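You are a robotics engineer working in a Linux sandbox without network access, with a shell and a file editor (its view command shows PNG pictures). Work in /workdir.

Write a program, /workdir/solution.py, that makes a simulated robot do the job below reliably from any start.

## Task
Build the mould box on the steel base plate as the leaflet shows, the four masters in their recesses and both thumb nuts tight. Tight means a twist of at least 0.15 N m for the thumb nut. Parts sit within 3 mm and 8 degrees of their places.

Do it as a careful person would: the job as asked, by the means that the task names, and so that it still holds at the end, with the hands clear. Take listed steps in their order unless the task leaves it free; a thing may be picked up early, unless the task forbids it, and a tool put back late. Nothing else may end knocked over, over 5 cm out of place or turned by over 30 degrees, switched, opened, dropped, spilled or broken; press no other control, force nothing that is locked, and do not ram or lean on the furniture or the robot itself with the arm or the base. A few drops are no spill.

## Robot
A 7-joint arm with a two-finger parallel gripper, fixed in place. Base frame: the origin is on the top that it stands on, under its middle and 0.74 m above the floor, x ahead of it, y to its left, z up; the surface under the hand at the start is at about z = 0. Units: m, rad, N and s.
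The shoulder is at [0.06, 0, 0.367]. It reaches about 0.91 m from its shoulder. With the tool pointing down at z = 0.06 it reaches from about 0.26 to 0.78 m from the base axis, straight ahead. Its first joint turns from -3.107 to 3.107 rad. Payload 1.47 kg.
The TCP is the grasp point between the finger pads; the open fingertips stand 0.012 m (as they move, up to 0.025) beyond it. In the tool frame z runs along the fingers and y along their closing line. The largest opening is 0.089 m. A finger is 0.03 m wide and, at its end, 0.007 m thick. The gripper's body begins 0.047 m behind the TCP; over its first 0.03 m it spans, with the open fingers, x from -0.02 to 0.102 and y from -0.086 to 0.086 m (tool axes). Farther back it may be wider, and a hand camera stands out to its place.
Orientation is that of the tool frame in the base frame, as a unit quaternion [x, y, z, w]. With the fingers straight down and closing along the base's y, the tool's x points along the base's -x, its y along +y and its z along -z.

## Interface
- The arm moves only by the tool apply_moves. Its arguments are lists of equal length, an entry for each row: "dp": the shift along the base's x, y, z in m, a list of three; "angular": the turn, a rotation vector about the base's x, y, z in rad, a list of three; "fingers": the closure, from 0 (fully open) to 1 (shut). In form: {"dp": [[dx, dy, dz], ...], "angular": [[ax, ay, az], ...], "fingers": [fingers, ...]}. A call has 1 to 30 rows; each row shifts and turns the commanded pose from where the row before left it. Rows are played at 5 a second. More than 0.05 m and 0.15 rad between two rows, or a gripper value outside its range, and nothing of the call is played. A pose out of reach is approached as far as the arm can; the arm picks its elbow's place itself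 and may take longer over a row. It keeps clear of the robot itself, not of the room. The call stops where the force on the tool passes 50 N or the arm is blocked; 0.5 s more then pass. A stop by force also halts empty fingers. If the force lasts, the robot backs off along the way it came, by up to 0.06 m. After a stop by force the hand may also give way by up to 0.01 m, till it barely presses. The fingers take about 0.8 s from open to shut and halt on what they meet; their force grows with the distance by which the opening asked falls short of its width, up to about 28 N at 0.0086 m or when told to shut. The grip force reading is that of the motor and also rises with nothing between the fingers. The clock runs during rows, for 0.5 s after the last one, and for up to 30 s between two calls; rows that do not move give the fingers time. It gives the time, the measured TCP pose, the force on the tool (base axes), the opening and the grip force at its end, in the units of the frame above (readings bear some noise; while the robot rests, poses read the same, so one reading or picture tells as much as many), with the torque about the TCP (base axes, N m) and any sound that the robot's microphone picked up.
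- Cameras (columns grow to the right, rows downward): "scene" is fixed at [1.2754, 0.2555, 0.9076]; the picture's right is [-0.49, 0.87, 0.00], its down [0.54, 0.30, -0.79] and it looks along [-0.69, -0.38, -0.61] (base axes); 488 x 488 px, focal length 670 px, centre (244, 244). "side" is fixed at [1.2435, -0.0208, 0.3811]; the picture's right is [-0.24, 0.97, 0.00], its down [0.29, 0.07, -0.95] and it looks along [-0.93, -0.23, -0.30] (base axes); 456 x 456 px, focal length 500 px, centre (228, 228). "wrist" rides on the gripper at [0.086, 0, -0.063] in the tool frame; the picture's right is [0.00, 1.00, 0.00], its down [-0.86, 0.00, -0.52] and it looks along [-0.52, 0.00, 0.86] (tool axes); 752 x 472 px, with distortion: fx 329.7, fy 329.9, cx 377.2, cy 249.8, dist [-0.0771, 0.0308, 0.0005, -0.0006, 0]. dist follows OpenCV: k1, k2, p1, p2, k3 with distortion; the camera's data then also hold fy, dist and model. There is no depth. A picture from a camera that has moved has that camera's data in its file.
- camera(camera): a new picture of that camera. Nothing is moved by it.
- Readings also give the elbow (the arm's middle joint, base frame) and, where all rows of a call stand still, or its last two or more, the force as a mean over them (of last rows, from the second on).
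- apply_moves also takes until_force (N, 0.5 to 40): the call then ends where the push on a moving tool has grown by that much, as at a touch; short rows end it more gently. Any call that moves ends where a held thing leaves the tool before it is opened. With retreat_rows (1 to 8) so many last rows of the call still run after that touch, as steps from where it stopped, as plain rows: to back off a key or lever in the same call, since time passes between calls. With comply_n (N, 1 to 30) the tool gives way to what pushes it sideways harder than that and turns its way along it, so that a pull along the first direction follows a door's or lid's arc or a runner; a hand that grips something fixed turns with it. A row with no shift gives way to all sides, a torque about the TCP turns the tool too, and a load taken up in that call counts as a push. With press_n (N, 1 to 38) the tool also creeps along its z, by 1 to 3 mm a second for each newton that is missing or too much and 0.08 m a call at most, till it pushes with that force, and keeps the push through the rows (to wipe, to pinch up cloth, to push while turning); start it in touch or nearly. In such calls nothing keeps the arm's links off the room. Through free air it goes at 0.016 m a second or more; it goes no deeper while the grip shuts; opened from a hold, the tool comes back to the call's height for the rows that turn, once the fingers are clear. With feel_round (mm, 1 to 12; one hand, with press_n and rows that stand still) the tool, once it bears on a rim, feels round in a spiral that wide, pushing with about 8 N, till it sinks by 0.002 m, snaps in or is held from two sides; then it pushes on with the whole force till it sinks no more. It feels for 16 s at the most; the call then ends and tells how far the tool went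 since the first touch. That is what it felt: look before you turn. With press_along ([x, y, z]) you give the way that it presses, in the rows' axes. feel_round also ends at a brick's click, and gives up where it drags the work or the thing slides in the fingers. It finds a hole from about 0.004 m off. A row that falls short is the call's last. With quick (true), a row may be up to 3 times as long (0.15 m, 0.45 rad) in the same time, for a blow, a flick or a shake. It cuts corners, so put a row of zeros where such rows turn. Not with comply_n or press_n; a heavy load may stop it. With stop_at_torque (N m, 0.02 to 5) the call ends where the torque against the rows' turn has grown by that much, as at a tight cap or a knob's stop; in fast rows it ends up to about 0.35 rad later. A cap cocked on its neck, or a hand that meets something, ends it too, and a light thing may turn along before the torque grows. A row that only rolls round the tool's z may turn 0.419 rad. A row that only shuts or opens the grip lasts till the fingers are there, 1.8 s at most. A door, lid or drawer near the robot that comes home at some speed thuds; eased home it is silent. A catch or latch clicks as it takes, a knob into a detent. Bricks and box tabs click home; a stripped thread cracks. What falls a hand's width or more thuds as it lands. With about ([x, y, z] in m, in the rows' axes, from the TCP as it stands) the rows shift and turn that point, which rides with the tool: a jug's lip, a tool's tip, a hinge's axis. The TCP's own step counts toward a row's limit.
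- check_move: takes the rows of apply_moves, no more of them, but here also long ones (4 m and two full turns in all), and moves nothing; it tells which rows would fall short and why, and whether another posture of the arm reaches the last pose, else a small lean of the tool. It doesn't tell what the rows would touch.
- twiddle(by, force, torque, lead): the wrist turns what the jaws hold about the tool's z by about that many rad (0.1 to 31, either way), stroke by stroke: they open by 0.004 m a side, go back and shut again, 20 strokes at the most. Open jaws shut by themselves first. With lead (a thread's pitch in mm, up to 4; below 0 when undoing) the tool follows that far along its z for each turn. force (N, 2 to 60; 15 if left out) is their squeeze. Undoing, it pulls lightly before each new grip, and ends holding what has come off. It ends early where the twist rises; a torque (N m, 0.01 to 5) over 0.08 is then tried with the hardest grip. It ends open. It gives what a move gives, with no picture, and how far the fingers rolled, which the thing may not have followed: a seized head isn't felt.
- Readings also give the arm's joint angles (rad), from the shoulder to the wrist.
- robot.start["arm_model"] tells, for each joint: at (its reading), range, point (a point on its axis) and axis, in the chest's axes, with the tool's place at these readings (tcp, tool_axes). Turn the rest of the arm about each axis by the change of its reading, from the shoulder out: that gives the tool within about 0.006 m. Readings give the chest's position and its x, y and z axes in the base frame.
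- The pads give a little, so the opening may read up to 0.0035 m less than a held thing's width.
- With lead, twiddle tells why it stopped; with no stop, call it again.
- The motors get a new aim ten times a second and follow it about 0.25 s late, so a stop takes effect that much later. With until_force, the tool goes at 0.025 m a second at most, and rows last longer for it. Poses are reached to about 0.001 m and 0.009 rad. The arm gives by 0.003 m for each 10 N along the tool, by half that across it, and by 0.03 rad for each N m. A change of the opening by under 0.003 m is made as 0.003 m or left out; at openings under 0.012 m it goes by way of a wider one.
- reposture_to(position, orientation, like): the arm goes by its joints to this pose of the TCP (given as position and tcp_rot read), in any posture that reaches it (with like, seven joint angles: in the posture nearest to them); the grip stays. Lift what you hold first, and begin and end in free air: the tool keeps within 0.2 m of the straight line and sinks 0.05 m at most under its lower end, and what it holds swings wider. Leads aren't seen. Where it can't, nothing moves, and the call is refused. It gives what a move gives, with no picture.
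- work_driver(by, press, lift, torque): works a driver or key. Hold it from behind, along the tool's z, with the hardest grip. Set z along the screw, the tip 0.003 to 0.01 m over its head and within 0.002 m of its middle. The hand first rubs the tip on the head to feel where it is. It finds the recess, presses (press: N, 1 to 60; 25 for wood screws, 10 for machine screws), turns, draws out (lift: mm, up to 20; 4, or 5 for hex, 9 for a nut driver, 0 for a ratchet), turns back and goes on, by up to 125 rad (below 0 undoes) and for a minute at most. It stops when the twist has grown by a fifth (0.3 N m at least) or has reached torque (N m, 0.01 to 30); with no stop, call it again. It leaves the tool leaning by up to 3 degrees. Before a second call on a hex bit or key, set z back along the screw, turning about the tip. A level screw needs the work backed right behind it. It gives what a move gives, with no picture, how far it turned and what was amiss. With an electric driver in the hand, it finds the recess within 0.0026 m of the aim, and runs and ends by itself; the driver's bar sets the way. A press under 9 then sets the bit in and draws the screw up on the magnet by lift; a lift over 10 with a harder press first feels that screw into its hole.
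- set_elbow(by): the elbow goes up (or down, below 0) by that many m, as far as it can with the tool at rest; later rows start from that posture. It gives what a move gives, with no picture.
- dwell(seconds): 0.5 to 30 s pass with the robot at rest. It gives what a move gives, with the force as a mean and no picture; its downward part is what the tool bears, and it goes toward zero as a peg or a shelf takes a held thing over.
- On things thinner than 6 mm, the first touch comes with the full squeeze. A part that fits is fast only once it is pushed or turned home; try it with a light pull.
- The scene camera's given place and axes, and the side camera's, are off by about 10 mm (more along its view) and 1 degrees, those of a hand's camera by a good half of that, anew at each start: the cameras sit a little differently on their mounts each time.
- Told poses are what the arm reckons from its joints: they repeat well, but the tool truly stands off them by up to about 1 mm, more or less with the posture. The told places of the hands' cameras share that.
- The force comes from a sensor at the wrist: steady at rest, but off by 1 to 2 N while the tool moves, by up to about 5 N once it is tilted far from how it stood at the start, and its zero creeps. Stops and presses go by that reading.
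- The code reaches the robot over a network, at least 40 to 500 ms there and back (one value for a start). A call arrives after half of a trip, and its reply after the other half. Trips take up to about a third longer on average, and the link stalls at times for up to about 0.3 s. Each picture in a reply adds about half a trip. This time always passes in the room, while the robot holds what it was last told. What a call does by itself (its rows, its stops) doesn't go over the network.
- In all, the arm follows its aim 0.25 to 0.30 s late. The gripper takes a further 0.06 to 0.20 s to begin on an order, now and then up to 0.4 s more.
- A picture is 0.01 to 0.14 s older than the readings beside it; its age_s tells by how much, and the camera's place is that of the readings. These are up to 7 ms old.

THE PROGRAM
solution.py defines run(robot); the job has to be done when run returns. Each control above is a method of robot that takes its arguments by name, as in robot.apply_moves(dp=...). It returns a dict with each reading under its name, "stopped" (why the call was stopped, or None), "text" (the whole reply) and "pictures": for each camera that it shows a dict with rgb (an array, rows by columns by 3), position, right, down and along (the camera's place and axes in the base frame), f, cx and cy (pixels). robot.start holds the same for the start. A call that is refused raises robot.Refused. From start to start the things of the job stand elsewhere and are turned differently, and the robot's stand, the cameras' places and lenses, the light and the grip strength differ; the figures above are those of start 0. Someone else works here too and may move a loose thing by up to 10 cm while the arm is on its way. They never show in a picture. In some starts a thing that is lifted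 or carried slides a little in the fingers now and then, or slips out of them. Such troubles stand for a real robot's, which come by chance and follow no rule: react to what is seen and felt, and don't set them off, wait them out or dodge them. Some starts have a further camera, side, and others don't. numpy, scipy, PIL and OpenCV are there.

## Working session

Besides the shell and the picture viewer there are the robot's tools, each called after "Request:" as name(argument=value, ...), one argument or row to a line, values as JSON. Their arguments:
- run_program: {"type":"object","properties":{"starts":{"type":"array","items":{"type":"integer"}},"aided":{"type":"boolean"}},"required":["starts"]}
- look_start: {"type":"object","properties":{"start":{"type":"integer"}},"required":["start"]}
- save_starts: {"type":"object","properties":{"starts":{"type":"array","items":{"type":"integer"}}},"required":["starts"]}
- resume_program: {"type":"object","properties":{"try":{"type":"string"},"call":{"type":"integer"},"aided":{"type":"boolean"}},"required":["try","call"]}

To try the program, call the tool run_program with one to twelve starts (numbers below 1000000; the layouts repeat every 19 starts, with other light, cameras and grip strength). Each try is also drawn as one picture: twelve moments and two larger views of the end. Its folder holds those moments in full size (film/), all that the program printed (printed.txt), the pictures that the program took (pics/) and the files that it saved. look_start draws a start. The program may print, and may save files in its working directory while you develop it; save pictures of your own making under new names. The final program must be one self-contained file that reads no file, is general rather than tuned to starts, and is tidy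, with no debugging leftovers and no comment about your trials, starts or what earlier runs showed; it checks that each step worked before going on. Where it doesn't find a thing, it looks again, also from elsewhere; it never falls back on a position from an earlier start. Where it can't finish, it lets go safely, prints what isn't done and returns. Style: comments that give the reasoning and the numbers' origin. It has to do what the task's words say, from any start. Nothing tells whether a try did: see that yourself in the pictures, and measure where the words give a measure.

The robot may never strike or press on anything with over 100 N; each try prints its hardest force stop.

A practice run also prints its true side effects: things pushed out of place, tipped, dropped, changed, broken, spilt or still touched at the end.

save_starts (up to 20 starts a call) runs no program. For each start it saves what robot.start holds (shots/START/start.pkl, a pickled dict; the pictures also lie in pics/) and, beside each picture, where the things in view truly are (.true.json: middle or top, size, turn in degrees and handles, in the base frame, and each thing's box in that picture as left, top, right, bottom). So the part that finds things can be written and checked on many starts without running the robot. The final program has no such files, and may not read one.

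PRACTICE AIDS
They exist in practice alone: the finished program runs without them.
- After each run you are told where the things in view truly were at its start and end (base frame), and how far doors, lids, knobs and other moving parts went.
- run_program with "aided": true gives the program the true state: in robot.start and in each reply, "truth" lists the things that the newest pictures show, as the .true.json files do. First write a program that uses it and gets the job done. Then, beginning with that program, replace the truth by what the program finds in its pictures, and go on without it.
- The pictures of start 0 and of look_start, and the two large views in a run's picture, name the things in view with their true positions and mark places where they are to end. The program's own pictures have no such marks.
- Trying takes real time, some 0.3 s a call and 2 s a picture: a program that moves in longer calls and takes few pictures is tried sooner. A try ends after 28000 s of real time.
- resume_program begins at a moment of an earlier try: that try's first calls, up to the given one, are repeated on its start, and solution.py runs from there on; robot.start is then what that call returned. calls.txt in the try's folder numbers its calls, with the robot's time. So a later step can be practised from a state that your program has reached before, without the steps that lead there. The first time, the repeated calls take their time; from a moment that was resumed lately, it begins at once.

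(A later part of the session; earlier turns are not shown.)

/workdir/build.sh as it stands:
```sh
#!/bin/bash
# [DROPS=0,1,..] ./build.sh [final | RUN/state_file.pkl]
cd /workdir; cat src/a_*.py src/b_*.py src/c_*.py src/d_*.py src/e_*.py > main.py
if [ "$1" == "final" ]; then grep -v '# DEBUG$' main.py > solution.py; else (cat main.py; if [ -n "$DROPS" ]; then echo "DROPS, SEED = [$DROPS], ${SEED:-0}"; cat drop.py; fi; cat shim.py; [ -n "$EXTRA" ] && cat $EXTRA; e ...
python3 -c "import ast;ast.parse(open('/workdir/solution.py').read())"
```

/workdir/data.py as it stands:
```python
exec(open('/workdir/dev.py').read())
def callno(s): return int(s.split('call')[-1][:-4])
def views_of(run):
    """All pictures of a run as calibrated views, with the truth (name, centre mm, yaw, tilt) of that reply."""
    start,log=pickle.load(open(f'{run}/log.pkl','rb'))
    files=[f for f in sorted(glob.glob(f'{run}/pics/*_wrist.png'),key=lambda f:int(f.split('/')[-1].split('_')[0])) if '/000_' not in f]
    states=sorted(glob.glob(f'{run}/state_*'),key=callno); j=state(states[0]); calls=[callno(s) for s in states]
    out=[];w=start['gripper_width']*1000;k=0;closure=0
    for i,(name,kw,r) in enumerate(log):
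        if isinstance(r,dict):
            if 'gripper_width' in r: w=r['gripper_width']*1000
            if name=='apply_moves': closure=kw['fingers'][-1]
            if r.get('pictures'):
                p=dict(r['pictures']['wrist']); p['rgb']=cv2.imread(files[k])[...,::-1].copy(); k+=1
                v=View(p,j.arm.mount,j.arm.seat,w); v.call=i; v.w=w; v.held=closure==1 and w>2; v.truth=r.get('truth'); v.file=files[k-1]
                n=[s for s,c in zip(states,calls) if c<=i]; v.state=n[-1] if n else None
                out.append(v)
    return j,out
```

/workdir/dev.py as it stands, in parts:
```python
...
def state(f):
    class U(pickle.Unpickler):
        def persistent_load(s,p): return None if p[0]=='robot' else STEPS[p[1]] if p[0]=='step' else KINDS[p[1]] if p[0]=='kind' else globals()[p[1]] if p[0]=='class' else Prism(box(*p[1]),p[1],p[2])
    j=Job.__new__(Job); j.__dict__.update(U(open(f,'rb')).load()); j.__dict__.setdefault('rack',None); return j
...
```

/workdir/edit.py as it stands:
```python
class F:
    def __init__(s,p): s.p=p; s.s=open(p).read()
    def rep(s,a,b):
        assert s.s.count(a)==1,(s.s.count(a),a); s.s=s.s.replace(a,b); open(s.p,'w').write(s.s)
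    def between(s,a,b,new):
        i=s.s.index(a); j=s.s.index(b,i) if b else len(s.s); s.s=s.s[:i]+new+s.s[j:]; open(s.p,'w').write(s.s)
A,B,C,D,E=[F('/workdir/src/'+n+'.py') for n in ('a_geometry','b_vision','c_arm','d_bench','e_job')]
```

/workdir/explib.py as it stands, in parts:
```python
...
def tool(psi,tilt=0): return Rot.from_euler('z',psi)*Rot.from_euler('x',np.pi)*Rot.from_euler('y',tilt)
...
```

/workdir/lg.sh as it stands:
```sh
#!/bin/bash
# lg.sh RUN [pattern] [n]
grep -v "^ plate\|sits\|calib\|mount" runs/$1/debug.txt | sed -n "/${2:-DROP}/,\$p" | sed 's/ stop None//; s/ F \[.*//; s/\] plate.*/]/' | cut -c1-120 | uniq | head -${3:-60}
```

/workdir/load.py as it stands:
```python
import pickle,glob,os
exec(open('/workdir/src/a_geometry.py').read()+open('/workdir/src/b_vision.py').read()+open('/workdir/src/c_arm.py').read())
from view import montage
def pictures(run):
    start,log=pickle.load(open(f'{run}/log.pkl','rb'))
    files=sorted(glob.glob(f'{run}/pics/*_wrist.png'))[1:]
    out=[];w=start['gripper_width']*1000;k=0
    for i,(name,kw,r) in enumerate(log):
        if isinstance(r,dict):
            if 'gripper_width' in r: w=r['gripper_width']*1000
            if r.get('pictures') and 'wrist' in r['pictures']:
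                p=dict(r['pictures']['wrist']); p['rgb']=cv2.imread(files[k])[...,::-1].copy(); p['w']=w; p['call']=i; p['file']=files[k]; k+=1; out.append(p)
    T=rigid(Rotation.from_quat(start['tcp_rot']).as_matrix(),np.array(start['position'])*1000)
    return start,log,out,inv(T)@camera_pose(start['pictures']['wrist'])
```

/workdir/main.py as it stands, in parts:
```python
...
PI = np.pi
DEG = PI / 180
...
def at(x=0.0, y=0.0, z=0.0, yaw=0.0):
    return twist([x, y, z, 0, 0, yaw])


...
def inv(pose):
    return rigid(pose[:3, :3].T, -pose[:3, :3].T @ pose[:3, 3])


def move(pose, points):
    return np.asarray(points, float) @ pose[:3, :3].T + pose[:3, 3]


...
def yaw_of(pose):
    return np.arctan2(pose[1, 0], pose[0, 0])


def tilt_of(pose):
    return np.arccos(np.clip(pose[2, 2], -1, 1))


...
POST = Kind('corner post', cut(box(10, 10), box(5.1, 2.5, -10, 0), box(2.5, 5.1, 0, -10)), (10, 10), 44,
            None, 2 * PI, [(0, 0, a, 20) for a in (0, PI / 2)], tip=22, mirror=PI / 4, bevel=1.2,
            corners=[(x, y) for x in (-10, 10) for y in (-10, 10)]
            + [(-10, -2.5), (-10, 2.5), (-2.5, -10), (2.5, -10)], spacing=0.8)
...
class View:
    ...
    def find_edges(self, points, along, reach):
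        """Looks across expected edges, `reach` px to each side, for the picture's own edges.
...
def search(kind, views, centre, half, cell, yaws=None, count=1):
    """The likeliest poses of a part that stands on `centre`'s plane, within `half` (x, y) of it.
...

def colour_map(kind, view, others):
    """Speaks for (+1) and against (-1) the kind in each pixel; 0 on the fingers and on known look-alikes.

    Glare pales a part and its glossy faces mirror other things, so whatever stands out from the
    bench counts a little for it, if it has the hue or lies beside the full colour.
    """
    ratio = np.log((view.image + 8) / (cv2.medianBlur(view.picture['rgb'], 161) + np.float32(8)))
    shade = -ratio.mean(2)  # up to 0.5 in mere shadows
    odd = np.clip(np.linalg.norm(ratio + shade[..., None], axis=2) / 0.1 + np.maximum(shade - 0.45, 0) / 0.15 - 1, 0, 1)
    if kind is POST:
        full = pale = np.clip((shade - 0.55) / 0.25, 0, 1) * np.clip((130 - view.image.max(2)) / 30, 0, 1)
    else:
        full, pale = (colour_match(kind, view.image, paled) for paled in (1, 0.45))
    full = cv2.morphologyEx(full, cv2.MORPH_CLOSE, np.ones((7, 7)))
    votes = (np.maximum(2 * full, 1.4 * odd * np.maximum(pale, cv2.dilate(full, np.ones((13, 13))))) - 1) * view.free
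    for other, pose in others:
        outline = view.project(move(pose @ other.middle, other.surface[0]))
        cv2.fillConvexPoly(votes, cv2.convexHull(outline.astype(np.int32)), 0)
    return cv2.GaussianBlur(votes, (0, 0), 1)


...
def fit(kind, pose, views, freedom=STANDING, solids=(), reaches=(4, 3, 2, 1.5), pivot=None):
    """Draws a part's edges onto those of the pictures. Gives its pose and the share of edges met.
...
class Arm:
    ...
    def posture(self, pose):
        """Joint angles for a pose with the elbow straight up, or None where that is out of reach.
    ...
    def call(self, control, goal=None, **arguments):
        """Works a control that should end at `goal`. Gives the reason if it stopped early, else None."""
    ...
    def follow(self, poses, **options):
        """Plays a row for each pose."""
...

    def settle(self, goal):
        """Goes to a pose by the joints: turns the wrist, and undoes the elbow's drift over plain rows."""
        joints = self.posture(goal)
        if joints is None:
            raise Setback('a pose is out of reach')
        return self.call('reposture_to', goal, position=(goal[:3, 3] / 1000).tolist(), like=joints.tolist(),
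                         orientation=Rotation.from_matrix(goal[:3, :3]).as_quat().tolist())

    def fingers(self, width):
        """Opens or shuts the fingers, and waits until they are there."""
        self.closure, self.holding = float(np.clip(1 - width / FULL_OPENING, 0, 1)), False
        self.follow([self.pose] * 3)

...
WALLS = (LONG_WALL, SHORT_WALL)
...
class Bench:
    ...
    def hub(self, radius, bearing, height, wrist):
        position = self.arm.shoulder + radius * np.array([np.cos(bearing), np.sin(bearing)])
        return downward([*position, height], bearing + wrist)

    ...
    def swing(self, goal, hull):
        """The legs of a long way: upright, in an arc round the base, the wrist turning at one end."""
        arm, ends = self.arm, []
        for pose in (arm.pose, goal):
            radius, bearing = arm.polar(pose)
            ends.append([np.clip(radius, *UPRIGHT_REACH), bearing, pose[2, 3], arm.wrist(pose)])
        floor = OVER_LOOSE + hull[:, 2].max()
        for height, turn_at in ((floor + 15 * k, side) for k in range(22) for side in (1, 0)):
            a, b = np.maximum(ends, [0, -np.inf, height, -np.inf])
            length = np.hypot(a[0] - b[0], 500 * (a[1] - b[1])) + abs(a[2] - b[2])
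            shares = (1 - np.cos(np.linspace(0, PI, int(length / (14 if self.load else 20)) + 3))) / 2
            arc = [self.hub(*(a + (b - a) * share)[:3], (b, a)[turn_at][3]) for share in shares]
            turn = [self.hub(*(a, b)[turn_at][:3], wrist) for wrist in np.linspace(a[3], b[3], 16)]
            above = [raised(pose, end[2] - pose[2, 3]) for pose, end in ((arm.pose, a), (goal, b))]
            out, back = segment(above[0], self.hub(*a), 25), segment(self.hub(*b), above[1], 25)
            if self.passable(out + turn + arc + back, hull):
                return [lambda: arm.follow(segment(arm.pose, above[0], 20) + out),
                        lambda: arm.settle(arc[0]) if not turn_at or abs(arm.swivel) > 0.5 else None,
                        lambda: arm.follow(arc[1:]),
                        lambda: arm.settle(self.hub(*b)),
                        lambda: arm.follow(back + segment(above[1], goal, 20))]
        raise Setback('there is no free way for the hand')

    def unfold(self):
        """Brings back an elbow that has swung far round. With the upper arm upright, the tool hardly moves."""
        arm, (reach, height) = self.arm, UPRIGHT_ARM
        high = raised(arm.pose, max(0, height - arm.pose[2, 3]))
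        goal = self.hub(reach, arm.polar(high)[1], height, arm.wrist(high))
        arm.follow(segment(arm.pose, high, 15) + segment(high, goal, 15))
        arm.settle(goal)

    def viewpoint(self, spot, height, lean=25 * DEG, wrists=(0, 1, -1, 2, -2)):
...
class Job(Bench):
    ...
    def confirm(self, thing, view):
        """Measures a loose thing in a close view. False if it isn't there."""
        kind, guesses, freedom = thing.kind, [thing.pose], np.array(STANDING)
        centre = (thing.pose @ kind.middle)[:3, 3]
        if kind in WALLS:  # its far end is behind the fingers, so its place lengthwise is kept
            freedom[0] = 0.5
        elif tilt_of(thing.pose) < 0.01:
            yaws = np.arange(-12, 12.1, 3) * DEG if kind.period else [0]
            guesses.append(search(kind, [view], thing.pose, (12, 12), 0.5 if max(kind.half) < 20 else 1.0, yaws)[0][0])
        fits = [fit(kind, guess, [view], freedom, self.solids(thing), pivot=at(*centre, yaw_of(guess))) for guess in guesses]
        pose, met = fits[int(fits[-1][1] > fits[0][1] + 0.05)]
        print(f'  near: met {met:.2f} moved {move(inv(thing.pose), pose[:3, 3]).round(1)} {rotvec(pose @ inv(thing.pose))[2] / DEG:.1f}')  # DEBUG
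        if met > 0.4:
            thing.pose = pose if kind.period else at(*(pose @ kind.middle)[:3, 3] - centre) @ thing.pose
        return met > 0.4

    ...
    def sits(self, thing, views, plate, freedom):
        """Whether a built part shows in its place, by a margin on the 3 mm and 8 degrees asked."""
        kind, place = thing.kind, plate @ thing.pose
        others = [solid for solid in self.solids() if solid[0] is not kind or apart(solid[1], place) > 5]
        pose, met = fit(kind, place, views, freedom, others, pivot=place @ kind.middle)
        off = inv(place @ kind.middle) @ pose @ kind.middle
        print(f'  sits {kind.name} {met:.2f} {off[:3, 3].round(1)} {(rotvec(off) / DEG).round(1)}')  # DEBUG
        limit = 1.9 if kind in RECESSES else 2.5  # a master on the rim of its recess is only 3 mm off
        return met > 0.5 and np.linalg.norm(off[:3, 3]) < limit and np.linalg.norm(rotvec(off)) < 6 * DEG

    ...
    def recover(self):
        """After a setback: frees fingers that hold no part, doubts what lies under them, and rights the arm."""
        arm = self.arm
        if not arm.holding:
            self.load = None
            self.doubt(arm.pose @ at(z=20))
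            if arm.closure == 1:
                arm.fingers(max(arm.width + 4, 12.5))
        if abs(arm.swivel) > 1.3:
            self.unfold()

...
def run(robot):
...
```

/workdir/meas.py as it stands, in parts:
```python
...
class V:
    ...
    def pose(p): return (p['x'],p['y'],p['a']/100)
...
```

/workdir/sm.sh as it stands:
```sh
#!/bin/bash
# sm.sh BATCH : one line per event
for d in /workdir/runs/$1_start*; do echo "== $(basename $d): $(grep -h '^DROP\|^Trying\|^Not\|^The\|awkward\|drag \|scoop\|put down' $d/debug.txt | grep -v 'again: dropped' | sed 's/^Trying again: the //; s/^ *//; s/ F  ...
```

Request:
run_program(
  starts=[39,40,41,42,43,44,45,46],
  aided=true,
)

```text
start 39: the program ran to its end; ended at 2685 s after 1107 calls; force stops 0; side effects: none; picture: runs/024_start39/film.png
truly, at the start (base frame, m): ring master middle [0.487, -0.118, 0.006], turned 50.0 degrees; hexagon master middle [0.501, -0.39, 0.006], turned -32.0 degrees; teardrop master middle [0.391, -0.305, 0.006], turned 160.0 degrees; heart master middle [0.605, -0.149, 0.006], turned -80.0 degrees; corner post middle [0.425, -0.052, 0.022], turned 150.0 degrees; corner post middle [0.554, -0.157, 0.022], turned -116.0 degrees; corner post middle [0.311, -0.332, 0.022], turned 33.0 degrees; corner post middle [0.447, -0.165, 0.022], turned -93.0 degrees; long wall middle [0.335, -0.22, 0.024], turned 180.0 degrees; long wall middle [0.335, -0.25, 0.024], turned 180.0 degrees; short wall middle [0.335, -0.16, 0.024], turned 180.0 degrees; short wall middle [0.335, -0.19, 0.024], turned 180.0 degrees; clamp frame middle [0.735, -0.209, 0.004], turned -98.0 degrees; thumb nut middle [0.568, -0.075, 0.008], turned 156.0 degrees; thumb nut middle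 [0.383, -0.107, 0.008], turned -48.0 degrees
truly, at the end (base frame, m): ring master middle [0.551, -0.283, 0.019], turned -18.0 degrees; hexagon master middle [0.505, -0.276, 0.019], turned -127.0 degrees; teardrop master middle [0.555, -0.249, 0.019], turned -97.0 degrees; heart master middle [0.508, -0.243, 0.019], turned 174.0 degrees; corner post middle [0.592, -0.227, 0.03], turned -8.0 degrees; corner post middle [0.581, -0.313, 0.03], turned -98.0 degrees; corner post middle [0.468, -0.298, 0.03], turned 173.0 degrees; corner post middle [0.478, -0.213, 0.03], turned 83.0 degrees; long wall middle [0.535, -0.22, 0.034], turned 173.0 degrees; long wall middle [0.524, -0.306, 0.034], turned 173.0 degrees; short wall middle [0.473, -0.256, 0.034], turned 82.0 degrees; short wall middle [0.586, -0.271, 0.034], turned 83.0 degrees; clamp frame middle [0.53, -0.263, 0.056], turned 173.0 degrees; thumb nut middle [0.612, -0.274, 0.067], turned -53.0 degrees; thumb nut middle [0.447, -0.253, 0.067], turned 168.0 degrees; moulding base plate middle [0.53, -0.263, 0.033], turned 173.0 degrees
Trying again: the part slipped out of the fingers.
Trying again: dropped heart master.
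Trying again: dropped corner post.
Trying again: dropped short wall.
Trying again: dropped clamp frame.
Trying again: dropped thumb nut.
Trying again: the part slipped out of the fingers.
Trying again: the part slipped out of the fingers.
real 3787 cpu 309

start 40: the program ran to its end; ended at 38 s after 29 calls; force stops 0; side effects: none; picture: runs/024_start40/film.png
truly, at the start (base frame, m): ring master middle [0.459, -0.175, 0.006], turned -178.0 degrees; hexagon master middle [0.368, -0.119, 0.006], turned -67.0 degrees; teardrop master middle [0.302, -0.013, 0.006], turned -142.0 degrees; heart master middle [0.471, -0.128, 0.006], turned -61.0 degrees; corner post middle [0.256, 0.011, 0.022], turned 108.0 degrees; corner post middle [0.286, -0.152, 0.022], turned -37.0 degrees; corner post middle [0.304, -0.394, 0.022], turned 135.0 degrees; corner post middle [0.375, -0.386, 0.022], turned -47.0 degrees; long wall middle [0.166, -0.382, 0.024], turned -178.0 degrees; long wall middle [0.167, -0.412, 0.024], turned -178.0 degrees; short wall middle [0.164, -0.322, 0.024], turned -178.0 degrees; short wall middle [0.165, -0.352, 0.024], turned -178.0 degrees; clamp frame middle [0.578, -0.303, 0.004], turned 82.0 degrees; thumb nut middle [0.468, -0.051, 0.008], turned 165.0 degrees; thumb nut middle [0.204, -0.211, 0.008], turned 42.0 degrees; moulding base plate middle [0.374, -0.275, 0.033], turned 180.0 degrees
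truly, at the end (base frame, m): ring master middle [0.459, -0.175, 0.006], turned -178.0 degrees; hexagon master middle [0.368, -0.119, 0.006], turned -67.0 degrees; teardrop master middle [0.302, -0.013, 0.006], turned -142.0 degrees; heart master middle [0.471, -0.128, 0.006], turned -61.0 degrees; corner post middle [0.256, 0.011, 0.022], turned 108.0 degrees; corner post middle [0.286, -0.152, 0.022], turned -37.0 degrees; corner post middle [0.304, -0.394, 0.022], turned 135.0 degrees; corner post middle [0.375, -0.386, 0.022], turned -47.0 degrees; long wall middle [0.166, -0.382, 0.024], turned -178.0 degrees; long wall middle [0.167, -0.412, 0.024], turned -178.0 degrees; short wall middle [0.164, -0.322, 0.024], turned -178.0 degrees; short wall middle [0.165, -0.352, 0.024], turned -178.0 degrees; clamp frame middle [0.578, -0.303, 0.004], turned 82.0 degrees; thumb nut middle [0.468, -0.051, 0.008], turned 165.0 degrees; thumb nut middle [0.204, -0.211, 0.008], turned 42.0 degrees; moulding base plate middle [0.374, -0.275, 0.033], turned 180.0 degrees
Trying again: a pose is out of reach.
Trying again: a pose is out of reach.
Trying again: a pose is out of reach.
Trying again: a pose is out of reach.
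Trying again: a pose is out of reach.
Trying again: a pose is out of reach.
Trying again: a pose is out of reach.
Trying again: a pose is out of reach.
real 51 cpu 1

start 41: the program ran to its end; ended at 1435 s after 692 calls; force stops 0; side effects: none; picture: runs/024_start41/film.png
truly, at the start (base frame, m): ring master middle [0.652, -0.205, 0.006], turned -44.0 degrees; hexagon master middle [0.439, -0.28, 0.006], turned 177.0 degrees; teardrop master middle [0.728, -0.172, 0.006], turned 129.0 degrees; heart master middle [0.578, -0.252, 0.006], turned 163.0 degrees; corner post middle [0.583, 0.059, 0.022], turned -167.0 degrees; corner post middle [0.518, -0.264, 0.022], turned -109.0 degrees; corner post middle [0.695, -0.096, 0.022], turned 105.0 degrees; corner post middle [0.634, -0.019, 0.022], turned -65.0 degrees; long wall middle [0.701, -0.276, 0.024], turned -45.0 degrees; long wall middle [0.722, -0.255, 0.024], turned -45.0 degrees; short wall middle [0.658, -0.319, 0.024], turned -45.0 degrees; short wall middle [0.68, -0.298, 0.024], turned -45.0 degrees; clamp frame middle [0.459, 0.054, 0.004], turned 47.0 degrees; thumb nut middle [0.234, 0.016, 0.008], turned -46.0 degrees; thumb nut middle [0.304, -0.012, 0.008], turned -93.0 degrees; moulding base plate middle [0.566, -0.107, 0.033], turned -45.0 degrees
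truly, at the end (base frame, m): ring master middle [0.562, -0.078, 0.019], turned 46.0 degrees; hexagon master middle [0.594, -0.112, 0.019], turned 135.0 degrees; teardrop master middle [0.537, -0.102, 0.019], turned 45.0 degrees; heart master middle [0.571, -0.136, 0.019], turned -45.0 degrees; corner post middle [0.576, -0.178, 0.03], turned -135.0 degrees; corner post middle [0.556, -0.037, 0.03], turned 44.0 degrees; corner post middle [0.495, -0.097, 0.03], turned 135.0 degrees; corner post middle [0.636, -0.118, 0.03], turned -44.0 degrees; long wall middle [0.535, -0.138, 0.034], turned -45.0 degrees; long wall middle [0.595, -0.077, 0.034], turned -45.0 degrees; short wall middle [0.606, -0.148, 0.034], turned 45.0 degrees; short wall middle [0.525, -0.067, 0.034], turned 45.0 degrees; clamp frame middle [0.587, -0.034, 0.039], turned 30.0 degrees; thumb nut middle [0.234, 0.016, 0.008], turned -46.0 degrees; thumb nut middle [0.304, -0.012, 0.008], turned -93.0 degrees; white bead middle [0.355, 0.13, 0.006], turned -152.0 degrees
Trying again: dropped hexagon master.
Trying again: dropped corner post.
Trying again: the part slipped out of the fingers.
Trying again: the part slipped out of the fingers.
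Trying again: dropped clamp frame.
Not finished, as the clamp frame was not found. Still to be put in: clamp frame, thumb nut, thumb nut.
real 2180 cpu 176

start 42: the program ran to its end; ended at 2074 s after 946 calls; force stops 0; side effects: none; picture: runs/024_start42/film.png
truly, at the start (base frame, m): ring master middle [0.725, -0.02, 0.006], turned -163.0 degrees; hexagon master middle [0.757, -0.08, 0.006], turned 100.0 degrees; teardrop master middle [0.399, -0.048, 0.006], turned -110.0 degrees; heart master middle [0.406, -0.345, 0.006], turned -110.0 degrees; corner post middle [0.294, -0.087, 0.022], turned -128.0 degrees; corner post middle [0.481, -0.107, 0.022], turned 49.0 degrees; corner post middle [0.388, -0.101, 0.022], turned 108.0 degrees; corner post middle [0.542, -0.357, 0.022], turned -83.0 degrees; long wall middle [0.311, -0.264, 0.024], turned 173.0 degrees; long wall middle [0.307, -0.293, 0.024], turned 173.0 degrees; short wall middle [0.318, -0.204, 0.024], turned 173.0 degrees; short wall middle [0.315, -0.234, 0.024], turned 173.0 degrees; clamp frame middle [0.719, -0.268, 0.004], turned -96.0 degrees; thumb nut middle [0.534, -0.07, 0.008], turned 151.0 degrees; thumb nut middle [0.62, -0.337, 0.008], turned -173.0 degrees; wall rack middle [0.313, -0.249, 0.008], turned 173.0 degrees
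truly, at the end (base frame, m): ring master middle [0.546, -0.242, 0.019], turned 137.0 degrees; hexagon master middle [0.499, -0.242, 0.019], turned 60.0 degrees; teardrop master middle [0.547, -0.208, 0.019], turned -90.0 degrees; heart master middle [0.499, -0.208, 0.019], turned -180.0 degrees; corner post middle [0.466, -0.182, 0.03], turned 90.0 degrees; corner post middle [0.58, -0.268, 0.03], turned -90.0 degrees; corner post middle [0.466, -0.268, 0.03], turned 180.0 degrees; corner post middle [0.58, -0.182, 0.03], turned 0.0 degrees; long wall middle [0.523, -0.182, 0.034], turned 180.0 degrees; long wall middle [0.522, -0.268, 0.034], turned -180.0 degrees; short wall middle [0.466, -0.225, 0.034], turned 90.0 degrees; short wall middle [0.58, -0.225, 0.034], turned 90.0 degrees; clamp frame middle [0.523, -0.225, 0.056], turned 179.0 degrees; thumb nut middle [0.606, -0.225, 0.067], turned -21.0 degrees; thumb nut middle [0.44, -0.225, 0.067], turned 46.0 degrees; moulding base plate middle [0.523, -0.225, 0.033], turned 180.0 degrees
Trying again: dropped heart master.
Trying again: dropped corner post.
Trying again: dropped long wall.
Trying again: dropped clamp frame.
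Trying again: the clamp frame is not where it was seen.
Trying again: dropped thumb nut.
Trying again: a pose is out of reach.
The mould box is built, and both thumb nuts are tight.
real 3189 cpu 242

start 43: the program ran to its end; ended at 3299 s after 1634 calls; force stops 0; side effects: none; picture: runs/024_start43/film.png
truly, at the start (base frame, m): ring master middle [0.487, 0.363, 0.006], turned 68.0 degrees; hexagon master middle [0.415, 0.302, 0.006], turned -10.0 degrees; teardrop master middle [0.224, 0.188, 0.006], turned 55.0 degrees; heart master middle [0.508, 0.056, 0.006], turned -104.0 degrees; corner post middle [0.677, 0.181, 0.022], turned 22.0 degrees; corner post middle [0.336, 0.251, 0.022], turned 70.0 degrees; corner post middle [0.396, 0.228, 0.022], turned 116.0 degrees; corner post middle [0.642, 0.153, 0.022], turned -24.0 degrees; long wall middle [0.372, 0.095, 0.024], turned -135.0 degrees; long wall middle [0.393, 0.074, 0.024], turned -135.0 degrees; short wall middle [0.33, 0.137, 0.024], turned -135.0 degrees; short wall middle [0.351, 0.116, 0.024], turned -135.0 degrees; clamp frame middle [0.609, 0.415, 0.004], turned 150.0 degrees; thumb nut middle [0.697, 0.52, 0.008], turned 15.0 degrees; thumb nut middle [0.61, 0.111, 0.008], turned -153.0 degrees; moulding base plate middle [0.53, 0.211, 0.033], turned -135.0 degrees
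truly, at the end (base frame, m): ring master middle [0.558, 0.216, 0.019], turned -22.0 degrees; hexagon master middle [0.525, 0.183, 0.019], turned -75.0 degrees; teardrop master middle [0.534, 0.24, 0.019], turned -46.0 degrees; heart master middle [0.501, 0.207, 0.019], turned 45.0 degrees; corner post middle [0.459, 0.201, 0.03], turned 135.0 degrees; corner post middle [0.54, 0.282, 0.03], turned 46.0 degrees; corner post middle [0.52, 0.141, 0.03], turned -135.0 degrees; corner post middle [0.6, 0.222, 0.03], turned -45.0 degrees; long wall middle [0.499, 0.241, 0.034], turned -134.0 degrees; long wall middle [0.502, 0.035, 0.002], turned 39.0 degrees; short wall middle [0.49, 0.171, 0.034], turned 135.0 degrees; short wall middle [0.571, 0.252, 0.034], turned 135.0 degrees; clamp frame middle [0.609, 0.415, 0.004], turned 150.0 degrees; thumb nut middle [0.697, 0.52, 0.008], turned 15.0 degrees; thumb nut middle [0.61, 0.111, 0.008], turned -153.0 degrees; mould box leaflet middle [0.679, -0.013, 0.133], turned -135.0 degrees
Trying again: dropped heart master.
Trying again: the heart master is not where it was seen.
Trying again: dropped corner post.
Trying again: dropped long wall.
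Not finished, as the same step keeps failing. Still to be put in: long wall, clamp frame, thumb nut, thumb nut
real 4135 cpu 583

start 44: the program ran to its end; ended at 2556 s after 1064 calls; force stops 0; side effects: none; picture: runs/024_start44/film.png
truly, at the start (base frame, m): ring master middle [0.457, -0.138, 0.006], turned 73.0 degrees; hexagon master middle [0.676, -0.135, 0.006], turned -63.0 degrees; teardrop master middle [0.327, -0.055, 0.006], turned 17.0 degrees; heart master middle [0.488, -0.031, 0.006], turned 164.0 degrees; corner post middle [0.432, -0.41, 0.022], turned 158.0 degrees; corner post middle [0.481, -0.4, 0.022], turned 169.0 degrees; corner post middle [0.44, -0.074, 0.022], turned 173.0 degrees; corner post middle [0.28, -0.336, 0.022], turned -9.0 degrees; long wall middle [0.284, -0.234, 0.024], turned 171.0 degrees; long wall middle [0.28, -0.263, 0.024], turned 171.0 degrees; short wall middle [0.294, -0.174, 0.024], turned 171.0 degrees; short wall middle [0.289, -0.204, 0.024], turned 171.0 degrees; clamp frame middle [0.677, -0.301, 0.004], turned -90.0 degrees; thumb nut middle [0.374, -0.083, 0.008], turned 76.0 degrees; thumb nut middle [0.59, -0.392, 0.008], turned -113.0 degrees; moulding base plate middle [0.474, -0.275, 0.033], turned 180.0 degrees
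truly, at the end (base frame, m): ring master middle [0.498, -0.292, 0.019], turned 79.0 degrees; hexagon master middle [0.45, -0.292, 0.019], turned -120.0 degrees; teardrop master middle [0.498, -0.258, 0.019], turned -90.0 degrees; heart master middle [0.451, -0.258, 0.019], turned -179.0 degrees; corner post middle [0.531, -0.232, 0.03], turned 0.0 degrees; corner post middle [0.417, -0.232, 0.03], turned 91.0 degrees; corner post middle [0.417, -0.318, 0.03], turned 180.0 degrees; corner post middle [0.531, -0.318, 0.03], turned -90.0 degrees; long wall middle [0.285, -0.231, 0.024], turned 171.0 degrees; long wall middle [0.475, -0.232, 0.034], turned 180.0 degrees; short wall middle [0.531, -0.276, 0.034], turned 90.0 degrees; short wall middle [0.315, -0.218, 0.022], turned 171.0 degrees; clamp frame middle [0.677, -0.301, 0.004], turned -90.0 degrees; thumb nut middle [0.374, -0.083, 0.008], turned 76.0 degrees; thumb nut middle [0.59, -0.392, 0.008], turned -113.0 degrees; wall rack middle [0.287, -0.215, 0.008], turned 171.0 degrees
Trying again: dropped ring master.
Trying again: dropped corner post.
Trying again: dropped short wall.
Trying again: the fingers did not get the short wall.
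Trying again: the fingers did not get the short wall.
Trying again: the short wall cannot be reached.
Trying again: the short wall cannot be reached.
Trying again: the short wall cannot be reached.
real 3719 cpu 917

start 45: the program ran to its end; ended at 1921 s after 953 calls; force stops 0; side effects: none; picture: runs/024_start45/film.png
truly, at the start (base frame, m): ring master middle [0.461, -0.077, 0.006], turned 57.0 degrees; hexagon master middle [0.426, -0.345, 0.006], turned 29.0 degrees; teardrop master middle [0.68, -0.041, 0.006], turned 35.0 degrees; heart master middle [0.402, 0.04, 0.006], turned -142.0 degrees; corner post middle [0.423, -0.126, 0.022], turned -115.0 degrees; corner post middle [0.378, -0.322, 0.022], turned -160.0 degrees; corner post middle [0.266, -0.38, 0.022], turned -140.0 degrees; corner post middle [0.319, -0.296, 0.022], turned -146.0 degrees; long wall middle [0.309, -0.2, 0.024], turned 180.0 degrees; long wall middle [0.309, -0.23, 0.024], turned 180.0 degrees; short wall middle [0.309, -0.14, 0.024], turned 180.0 degrees; short wall middle [0.309, -0.17, 0.024], turned 180.0 degrees; clamp frame middle [0.699, -0.213, 0.004], turned -88.0 degrees; thumb nut middle [0.82, -0.131, 0.008], turned 156.0 degrees; thumb nut middle [0.509, 0.026, 0.008], turned 82.0 degrees; moulding base plate middle [0.524, -0.225, 0.033], turned 180.0 degrees
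truly, at the end (base frame, m): ring master middle [0.547, -0.242, 0.019], turned -33.0 degrees; hexagon master middle [0.501, -0.243, 0.019], turned -60.0 degrees; teardrop master middle [0.547, -0.208, 0.019], turned -92.0 degrees; heart master middle [0.5, -0.208, 0.019], turned -179.0 degrees; corner post middle [0.581, -0.268, 0.03], turned -90.0 degrees; corner post middle [0.581, -0.182, 0.03], turned 0.0 degrees; corner post middle [0.467, -0.182, 0.03], turned 90.0 degrees; corner post middle [0.467, -0.268, 0.03], turned 180.0 degrees; long wall middle [0.525, -0.182, 0.034], turned 180.0 degrees; long wall middle [0.524, -0.269, 0.034], turned -180.0 degrees; short wall middle [0.467, -0.226, 0.034], turned 90.0 degrees; short wall middle [0.581, -0.225, 0.034], turned 90.0 degrees; clamp frame middle [0.669, -0.286, 0.012], turned -90.0 degrees; thumb nut middle [0.82, -0.131, 0.008], turned 156.0 degrees; thumb nut middle [0.509, 0.026, 0.008], turned 82.0 degrees; white bead middle [0.841, -0.243, 0.006], turned 73.0 degrees
Trying again: the part slipped out of the fingers.
Trying again: dropped heart master.
Trying again: dropped corner post.
Trying again: dropped long wall.
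Trying again: dropped clamp frame.
Trying again: the clamp frame is not where it was seen.
Trying again: the fingers did not get the clamp frame.
Trying again: the clamp frame is not where it was seen.
real 2701 cpu 358

start 46: the program ran to its end; ended at 4732 s after 2423 calls; force stops 0; side effects: none; picture: runs/024_start46/film.png
truly, at the start (base frame, m): ring master middle [0.549, -0.069, 0.006], turned -121.0 degrees; hexagon master middle [0.723, -0.058, 0.006], turned 37.0 degrees; teardrop master middle [0.379, -0.376, 0.006], turned -38.0 degrees; heart master middle [0.714, -0.183, 0.006], turned -79.0 degrees; corner post middle [0.445, -0.336, 0.022], turned -13.0 degrees; corner post middle [0.306, -0.113, 0.022], turned -123.0 degrees; corner post middle [0.462, -0.385, 0.022], turned 71.0 degrees; corner post middle [0.536, -0.393, 0.022], turned 64.0 degrees; long wall middle [0.361, -0.261, 0.024], turned 176.0 degrees; long wall middle [0.359, -0.291, 0.024], turned 176.0 degrees; short wall middle [0.365, -0.201, 0.024], turned 176.0 degrees; short wall middle [0.363, -0.231, 0.024], turned 176.0 degrees; clamp frame middle [0.789, -0.309, 0.004], turned -91.0 degrees; thumb nut middle [0.585, -0.177, 0.008], turned -125.0 degrees; thumb nut middle [0.642, -0.088, 0.008], turned -4.0 degrees; hair slide middle [0.206, -0.385, 0.006], turned -176.0 degrees
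truly, at the end (base frame, m): ring master middle [0.597, -0.292, 0.019], turned 130.0 degrees; hexagon master middle [0.551, -0.292, 0.019], turned 0.0 degrees; teardrop master middle [0.598, -0.257, 0.019], turned -90.0 degrees; heart master middle [0.551, -0.257, 0.019], turned -180.0 degrees; corner post middle [0.631, -0.318, 0.03], turned -90.0 degrees; corner post middle [0.517, -0.232, 0.03], turned 90.0 degrees; corner post middle [0.517, -0.318, 0.03], turned 180.0 degrees; corner post middle [0.631, -0.232, 0.03], turned -90.0 degrees; long wall middle [0.361, -0.259, 0.024], turned 175.0 degrees; long wall middle [0.358, -0.289, 0.024], turned 175.0 degrees; short wall middle [0.367, -0.199, 0.024], turned 175.0 degrees; short wall middle [0.365, -0.229, 0.024], turned 174.0 degrees; clamp frame middle [0.789, -0.309, 0.004], turned -91.0 degrees; thumb nut middle [0.585, -0.177, 0.008], turned -125.0 degrees; thumb nut middle [0.642, -0.088, 0.008], turned -4.0 degrees; moulding base plate middle [0.574, -0.275, 0.033], turned 180.0 degrees
Trying again: dropped hexagon master.
Trying again: the ring master is not where it was seen.
Trying again: dropped corner post.
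Trying again: the short wall does not go into its place.
Trying again: the short wall does not go into its place.
Trying again: the short wall does not go into its place.
Trying again: the short wall does not go into its place.
Trying again: the short wall does not go into its place.
real 6808 cpu 247
```

```bash
cd /workdir; ./sm.sh 024 620 | grep -v "start40"; head -3 runs/024_start40/debug.txt; tail -4 runs/024_start40/calls.txt; python3 - <<'EOF'
exec(open('/workdir/dev.py').read())
s,l=pickle.load(open('runs/024_start40/log.pkl','rb'))
for i,(n,kw,r) in enumerate(l[:22]):
    if isinstance(r,dict) and n!='camera' and i>12: print(i,n[:5],(np.array(r['position'])*1000).round(),np.round(r['joint angles'],2))
EOF
```

```text
== 024_start39: part slipped out of the fingers.|DROP heart master at [-19.-51.83.] t 305|DROP corner post at [-24.-60.101.] t 551|awkward inf|drag [-33.12.] lean 40|awkward 14.1|down|DROP short wall at [-46.8.114.] t 945|awkward 2.8|down|scoop 9.6|DROP clamp frame at [-33.29.110.] t 1716|awkward 1.0|DROP thumb nut at [ 83.0.106.] t 2027|awkward 18.0|down|awkward 7.1|down|part slipped out of the fingers.|awkward 16.8|down|awkward 7.7|down|part slipped out of the fingers.|base plate is not where it was.|OK|
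== 024_start41: DROP hexagon master at [ 33.-26.83.] t 180|DROP corner post at [ 57.-43.101.] t 548|awkward 3.8|down|2 part slipped out of the fingers.|DROP clamp frame at [-15.49.110.] t 1196|Not finished, as the clamp frame was not found.|
== 024_start42: DROP heart master at [ 24.-14.83.] t 216|DROP corner post at [ 60.-80.101.] t 434|awkward 3.1|down|DROP long wall at [ 24.51.107.] t 873|awkward inf|drag [ 27.-22.] lean 0|awkward 0.9|down|scoop 9.5|DROP clamp frame at [-11.46.110.] t 1354|clamp frame is not where it was seen.|awkward 1.8|DROP thumb nut at [-92.55.94.] t 1553|awkward 18.7|down|Trying again: a pose is out of reach.|OK|
== 024_start43: awkward 2.9|down|DROP heart master at [28.-7.83.] t 298|awkward 3.5|down|heart master is not where it was seen.|DROP corner post at [ 57.41.116.] t 603|DROP long wall at [ 0.43.109.] t 1039|awkward 1.3|down|awkward 0.6|down|awkward 0.5|down|awkward 0.5|down|awkward 0.5|down|awkward 0.5|down|awkward 0.5|down|awkward 0.5|down|awkward 0.5|down|awkward 0.5|down|awkward 0.5|down|awkward 0.5|down|awkward 0.5|down|awkward 0.5|down|Not finished, as the same step keeps failing.|
== 024_start44: DROP ring master at [-13.-22.67.] t 267|DROP corner post at [-51.-7.116.] t 446|awkward inf|drag [-33.-12.] lean 0|awkward 7.5|down|DROP short wall at [ 86.-6.129.] t 860|2 fingers did not get the short wall.|2 awkward inf|short wall cannot be reached.|awkward inf|short wall cannot be reached.|awkward inf|short wall cannot be reached.|awkward inf|short wall cannot be reached.|awkward inf|short wall cannot be reached.|awkward inf|short wall cannot be reached.|awkward inf|short wall cannot be reached.|awkward inf|short wall cannot be reached.|awkward inf|short wall cannot be reached.|awkward inf|short wall cannot b
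== 024_start45: part slipped out of the fingers.|DROP heart master at [ 24.-19.83.] t 287|awkward 4.4|down|awkward 4.4|down|DROP corner post at [ 90.7.131.] t 676|DROP long wall at [ 41.43.114.] t 1015|awkward 2.1|down|scoop 9.6|awkward 1.2|DROP clamp frame at [-94.-15.109.] t 1405|awkward 1.5|clamp frame is not where it was seen.|awkward 1.5|fingers did not get the clamp frame.|clamp frame is not where it was seen.|awkward 1.4|clamp frame is not where it was seen.|Not finished, as the clamp frame was not found.|
== 024_start46: DROP hexagon master at [-36.-41.83.] t 156|ring master is not where it was seen.|DROP corner post at [-38.-0.101.] t 454|down|short wall does not go into its place.|down|short wall does not go into its place.|down|short wall does not go into its place.|down|short wall does not go into its place.|down|short wall does not go into its place.|down|short wall does not go into its place.|down|short wall does not go into its place.|down|short wall does not go into its place.|down|short wall does not go into its place.|down|short wall does not go into its place.|down|short wall does not go into its place.|down|short wall
Trying again: a pose is out of reach.
Trying again: a pose is out of reach.
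Trying again: a pose is out of reach.
26 34.1 s apply_moves
27 35.5 s apply_moves
28 36.7 s apply_moves
29 37.7 s apply_moves
13 apply [458. -69. 349.] [-1.72 -0.92  1.14  2.15  0.81  1.52  2.29]
14 apply [458. -69. 349.] [-1.72 -0.92  1.14  2.15  0.81  1.52  2.29]
15 apply [458. -69. 349.] [-1.72 -0.92  1.14  2.15  0.81  1.52  2.29]
16 apply [458. -69. 349.] [-1.72 -0.92  1.14  2.15  0.81  1.52  2.29]
17 apply [458. -69. 349.] [-1.72 -0.92  1.14  2.15  0.81  1.52  2.29]
18 apply [458. -69. 349.] [-1.72 -0.92  1.14  2.15  0.81  1.52  2.29]
19 apply [458. -69. 349.] [-1.72 -0.92  1.14  2.15  0.81  1.52  2.29]
20 apply [458. -69. 349.] [-1.72 -0.92  1.14  2.15  0.81  1.52  2.29]
21 apply [458. -69. 349.] [-1.72 -0.92  1.14  2.15  0.81  1.52  2.29]
```

```bash
cd /workdir; python3 - <<'EOF'
exec(open('edit.py').read())
C.between("    def settle(self, goal):","    def fingers(",'''    def settle(self, way):
        """Goes to the end of a way by the joints: turns the wrist fast, and undoes the elbow's drift over rows."""
        goal, joints = way[-1], self.posture(way[-1])
        if joints is None:
            return self.follow(way)
        return self.call('reposture_to', goal, position=(goal[:3, 3] / 1000).tolist(), like=joints.tolist(),
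                         orientation=Rotation.from_matrix(goal[:3, :3]).as_quat().tolist())

''')
D.rep("np.linspace(a[3], b[3], 16)]","np.linspace(a[3], b[3], int(abs(a[3] - b[3]) / 0.14) + 2)]")
D.rep("""                        lambda: arm.settle(arc[0]) if not turn_at or abs(arm.swivel) > 0.5 else None,
                        lambda: arm.follow(arc[1:]),
                        lambda: arm.settle(self.hub(*b)),
""","""                        lambda: arm.settle(arc[:1] if turn_at else turn) if abs(arm.swivel) > 0.5 or not turn_at else None,
                        lambda: arm.follow(arc[1:]),
                        lambda: arm.settle(turn if turn_at else arc[-1:]),
""")
D.rep("        arm.settle(goal)\n","        arm.settle([goal])\n")
E.rep("if abs(arm.swivel) > 1.3:","if abs(arm.swivel) > 1.3 and self.plate is not None:")
EOF
./build.sh; cat > pq.py <<'EOF'
exec(open('data.py').read())
from multiprocessing import Pool
cv2.setNumThreads(1)
if os.environ.get('X'): exec(open(os.environ['X']).read())
def one(run):
    j,V=views_of(run); out=[]
    for v in V:
        if not v.truth or v.state is None or v.held: continue
        n=int(v.state.split('state_')[1][:2])
        if not 4<=n<8 or v.tool[2,3]>125: continue
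        T=[t for t in v.truth if t['name']=='corner post' and (t['tilt']<3 or t['tilt']>177)]
        if not T: continue
        t=min(T,key=lambda t:np.linalg.norm(np.array(t['centre'][:2])*1000-v.tool[:2,3])); c=np.array(t['centre'])*1000
        if np.linalg.norm(c[:2]-v.tool[:2,3])>8: continue
        p=at(c[0],c[1],c[2]-22,t['yaw']*DEG)
        F=[fit(POST,p@at(yaw=k*PI/2),[v]) for k in range(4)]
        S=[slotted(f[0],v) for f in F] if 'slotted' in globals() else [0]*4
        out.append((run[5:8]+run[-2:],v.call,round(c[2]),t['tilt']>90,np.round([f[1] for f in F],2),np.round(S,2)))
    return out
R=sum(Pool(2).map(one,sorted(glob.glob('runs/024_*[1-69]')+glob.glob('runs/022_*')+glob.glob('runs/017_*'))),[])
for col in (4,5):
  for z in (0,1):
    G=[r for r in R if (r[2]>25)==z and not r[3]]; M=np.array([r[col][0]-r[col][1:].max() for r in G]); print(col,z,len(M),np.sort(M)[:8].round(2),np.median(M).round(2))
print([r for r in R if r[0]=='02446'][-4:])
EOF
timeout 550 python3 pq.py
```

```text
4 0 78 [-0.01 -0.01  0.01  0.01  0.01  0.02  0.02  0.02] 0.05
4 1 70 [-0.04 -0.02 -0.01 -0.01  0.    0.    0.01  0.01] 0.06
5 0 78 [0 0 0 0 0 0 0 0] 0.0
5 1 70 [0 0 0 0 0 0 0 0] 0.0
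[('02446', 280, 38, False, array([0.96, 0.67, 0.63, 0.91]), array([0, 0, 0, 0])), ('02446', 295, 30, False, array([0.81, 0.58, 0.54, 0.75]), array([0, 0, 0, 0])), ('02446', 366, 22, False, array([0.89, 0.83, 0.77, 0.83]), array([0, 0, 0, 0])), ('02446', 381, 30, False, array([0.73, 0.66, 0.64, 0.72]), array([0, 0, 0, 0]))]
```

```bash
cd /workdir; cat > x_slot.py <<'EOF'
def slot_score(pose, views):
    """per face: edges across the face's middle strip (slot sides) against the face's rim across the slot's mouth"""
    S=[]
    for k in range(4):
        p=pose@at(yaw=k*PI/2); tot=0
        for v in views:
            sides=np.array([(-x,y,43.6) for x in np.linspace(5.8,8.8,6) for y in (-2.5,2.5)]); end=np.array([(-4.9,y,43.6) for y in np.linspace(-1.5,1.5,6)])
            pts=np.vstack([sides,end]); al=np.vstack([np.tile([1,0,0],(12,1)),np.tile([0,1,0],(6,1))])
            _,_,off,st=v.find_edges(move(p,pts),al@p[:3,:3].T,1.5)
            tot+=(st*np.exp(-0.5*(off/1.2)**2)).mean()
        S.append(tot/len(views))
    return np.array(S)
def slotted(pose,v):
    if os.environ.get('M')=='s': return search(POST,[v],pose,(1,1),0.5,[0])[0][1]
    S=slot_score(pose,[v]); return S[0]+S[1]
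EOF
sed -i 's/for col in (4,5)/for col in (5,)/; s/^print(\[r for.*/print([(r[1],r[5].tolist()) for r in R if r[0]=="02446"][-4:])/' pq.py; M=s X=x_slot.py timeout 280 python3 pq.py;  X=x_slot.py timeout 280 python3 pq.py
```

```text
5 0 78 [0.04 0.05 0.05 0.06 0.06 0.06 0.06 0.06] 0.09
5 1 70 [0.04 0.05 0.05 0.05 0.06 0.06 0.06 0.06] 0.08
[(280, [1.149999976158142, 0.9100000262260437, 0.8299999833106995, 1.0700000524520874]), (295, [1.0199999809265137, 0.8600000143051147, 0.7699999809265137, 0.9399999976158142]), (366, [1.0800000429153442, 0.8999999761581421, 0.8100000023841858, 0.9900000095367432]), (381, [1.0800000429153442, 0.8799999952316284, 0.800000011920929, 1.0])]
5 0 78 [0.01 0.08 0.11 0.14 0.14 0.14 0.15 0.17] 0.33
5 1 70 [0.14 0.18 0.18 0.19 0.2  0.2  0.2  0.21] 0.38
[(280, [1.6, 0.96, 0.46, 1.1]), (295, [1.36, 0.8, 0.41, 0.99]), (366, [1.05, 0.72, 0.34, 0.7]), (381, [1.25, 0.87, 0.47, 0.84])]
```

```bash
cd /workdir; python3 - <<'EOF'
exec(open('edit.py').read())
B.rep("""def colour_map(kind, view, others):""","""def slot_turn(pose, views):
    \"\"\"How far an upright post is turned from `pose`, in whole quarters. Only its slots tell.\"\"\"
    (found, _), = search(POST, views, pose, (1, 1), 0.5, np.arange(4) * PI / 2)
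    return round(yaw_of(inv(pose) @ found) / (PI / 2))


def colour_map(kind, view, others):""")
E.rep("""        if met > 0.4:
            thing.pose =""","""        if kind is POST and tilt_of(pose) < 15 * DEG:
            pose = pose @ at(yaw=slot_turn(pose, [view]) * PI / 2)
        if met > 0.4:
            thing.pose =""")
E.rep("""        limit = 1.9 if""","""        if kind is POST and not any(other.kind in WALLS for other in self.built) and slot_turn(pose, views):
            return False
        limit = 1.9 if""")
EOF
./build.sh; grep -h "rests\|put down\|rack" runs/024_start43/debug.txt | tail -4 | cut -c1-100; ./lg.sh 024_start44 "DROP short" 44 | grep -v " long wall 0\.\| short wall 0\.\|held\|lower" | cut -c1-100; python3 - <<'EOF'
exec(open('/workdir/data.py').read())
ims=[]
for run,k in (('024_start43',-8),('024_start44',-6),('024_start41',-19),('024_start45',-24)):
    f=sorted(glob.glob(f'runs/{run}/pics/*_wrist.png'),key=lambda f:int(f.split('/')[-1].split('_')[0]))[k]
    ims.append(cv2.resize(cv2.imread(f),(564,354),interpolation=cv2.INTER_AREA))
cv2.imwrite('/tmp/a.png',np.vstack([np.hstack(ims[:2]),np.hstack(ims[2:])]))
EOF
```

```text
  put down at [490.  48.   2.] tilt 90 tool 0
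  rack 2.06@361,106,7/0 2.06@361,106,7/0
  rests [inf inf inf inf inf inf inf inf]
  put down at [490.  48.   2.] tilt 90 tool 0
DROP short wall at [ 86.  -6. 129.] t 860
Trying again: dropped short wall.
  rack 1.94@286,-219,7/0 1.93@286,-219,7/0
  long wall 1.77@279,-264,24/0 0.79@296,-176,24/0 0.62@273,-233,24/0
  short wall 1.22@292,-266,24/0 0.70@281,-235,24/0
  short wall 1.66@313,-236,31/29 1.65@313,-236,30/30
  short wall 1.51@313,-237,31/33 1.50@313,-237,31/33
  short wall 1.37@312,-239,28/45 1.35@312,-239,28/45
  short wall 1.58@313,-236,31/28 1.54@313,-236,30/29
short wall: cost 5.22 t 985
  near: met 0.63 moved [0.2 0.8 0.4] 0.1
  grip 9.5 of 4 err [-0.6 -2.4  0.6]
Trying again: the fingers did not get the short wall.
  rack 1.93@287,-218,7/0 1.93@287,-218,7/0
  long wall 1.61@278,-265,24/0 0.87@299,-172,24/0 0.76@279,-234,24/0
  short wall 1.16@265,-263,24/0 0.77@297,-238,24/0
  short wall 1.56@313,-233,29/34 1.56@313,-233,29/34
  short wall 1.58@313,-234,31/32 1.58@313,-234,30/33
short wall: cost 5.20 t 1068
  near: met 0.65 moved [ 1.5  1.4 -0.9] 0.3
  grip 10.4 of 4 err [-0.6 -2.6  1. ]
Trying again: the fingers did not get the short wall.
  rack 1.89@287,-215,7/0 1.84@287,-215,7/0
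  long wall 1.07@280,-260,24/0 1.06@289,-231,24/0 0.89@299,-169,24/0
  long wall 1.73@279,-261,24/9 1.73@279,-261,24/9 1.72@279,-261,24/9
  short wall 1.82@314,-218,22/67 1.81@314,-218,22/67
  long wall 1.10@285,-232,24/0 0.60@302,-171,24/0
  short wall 1.87@314,-218,22/67 1.87@314,-218,22/67
short wall: cost inf t 1157
long wall: cost 2.53 t 1157
  near: met 0.91 moved [-0.2  0.3 -0. ] -0.4
```

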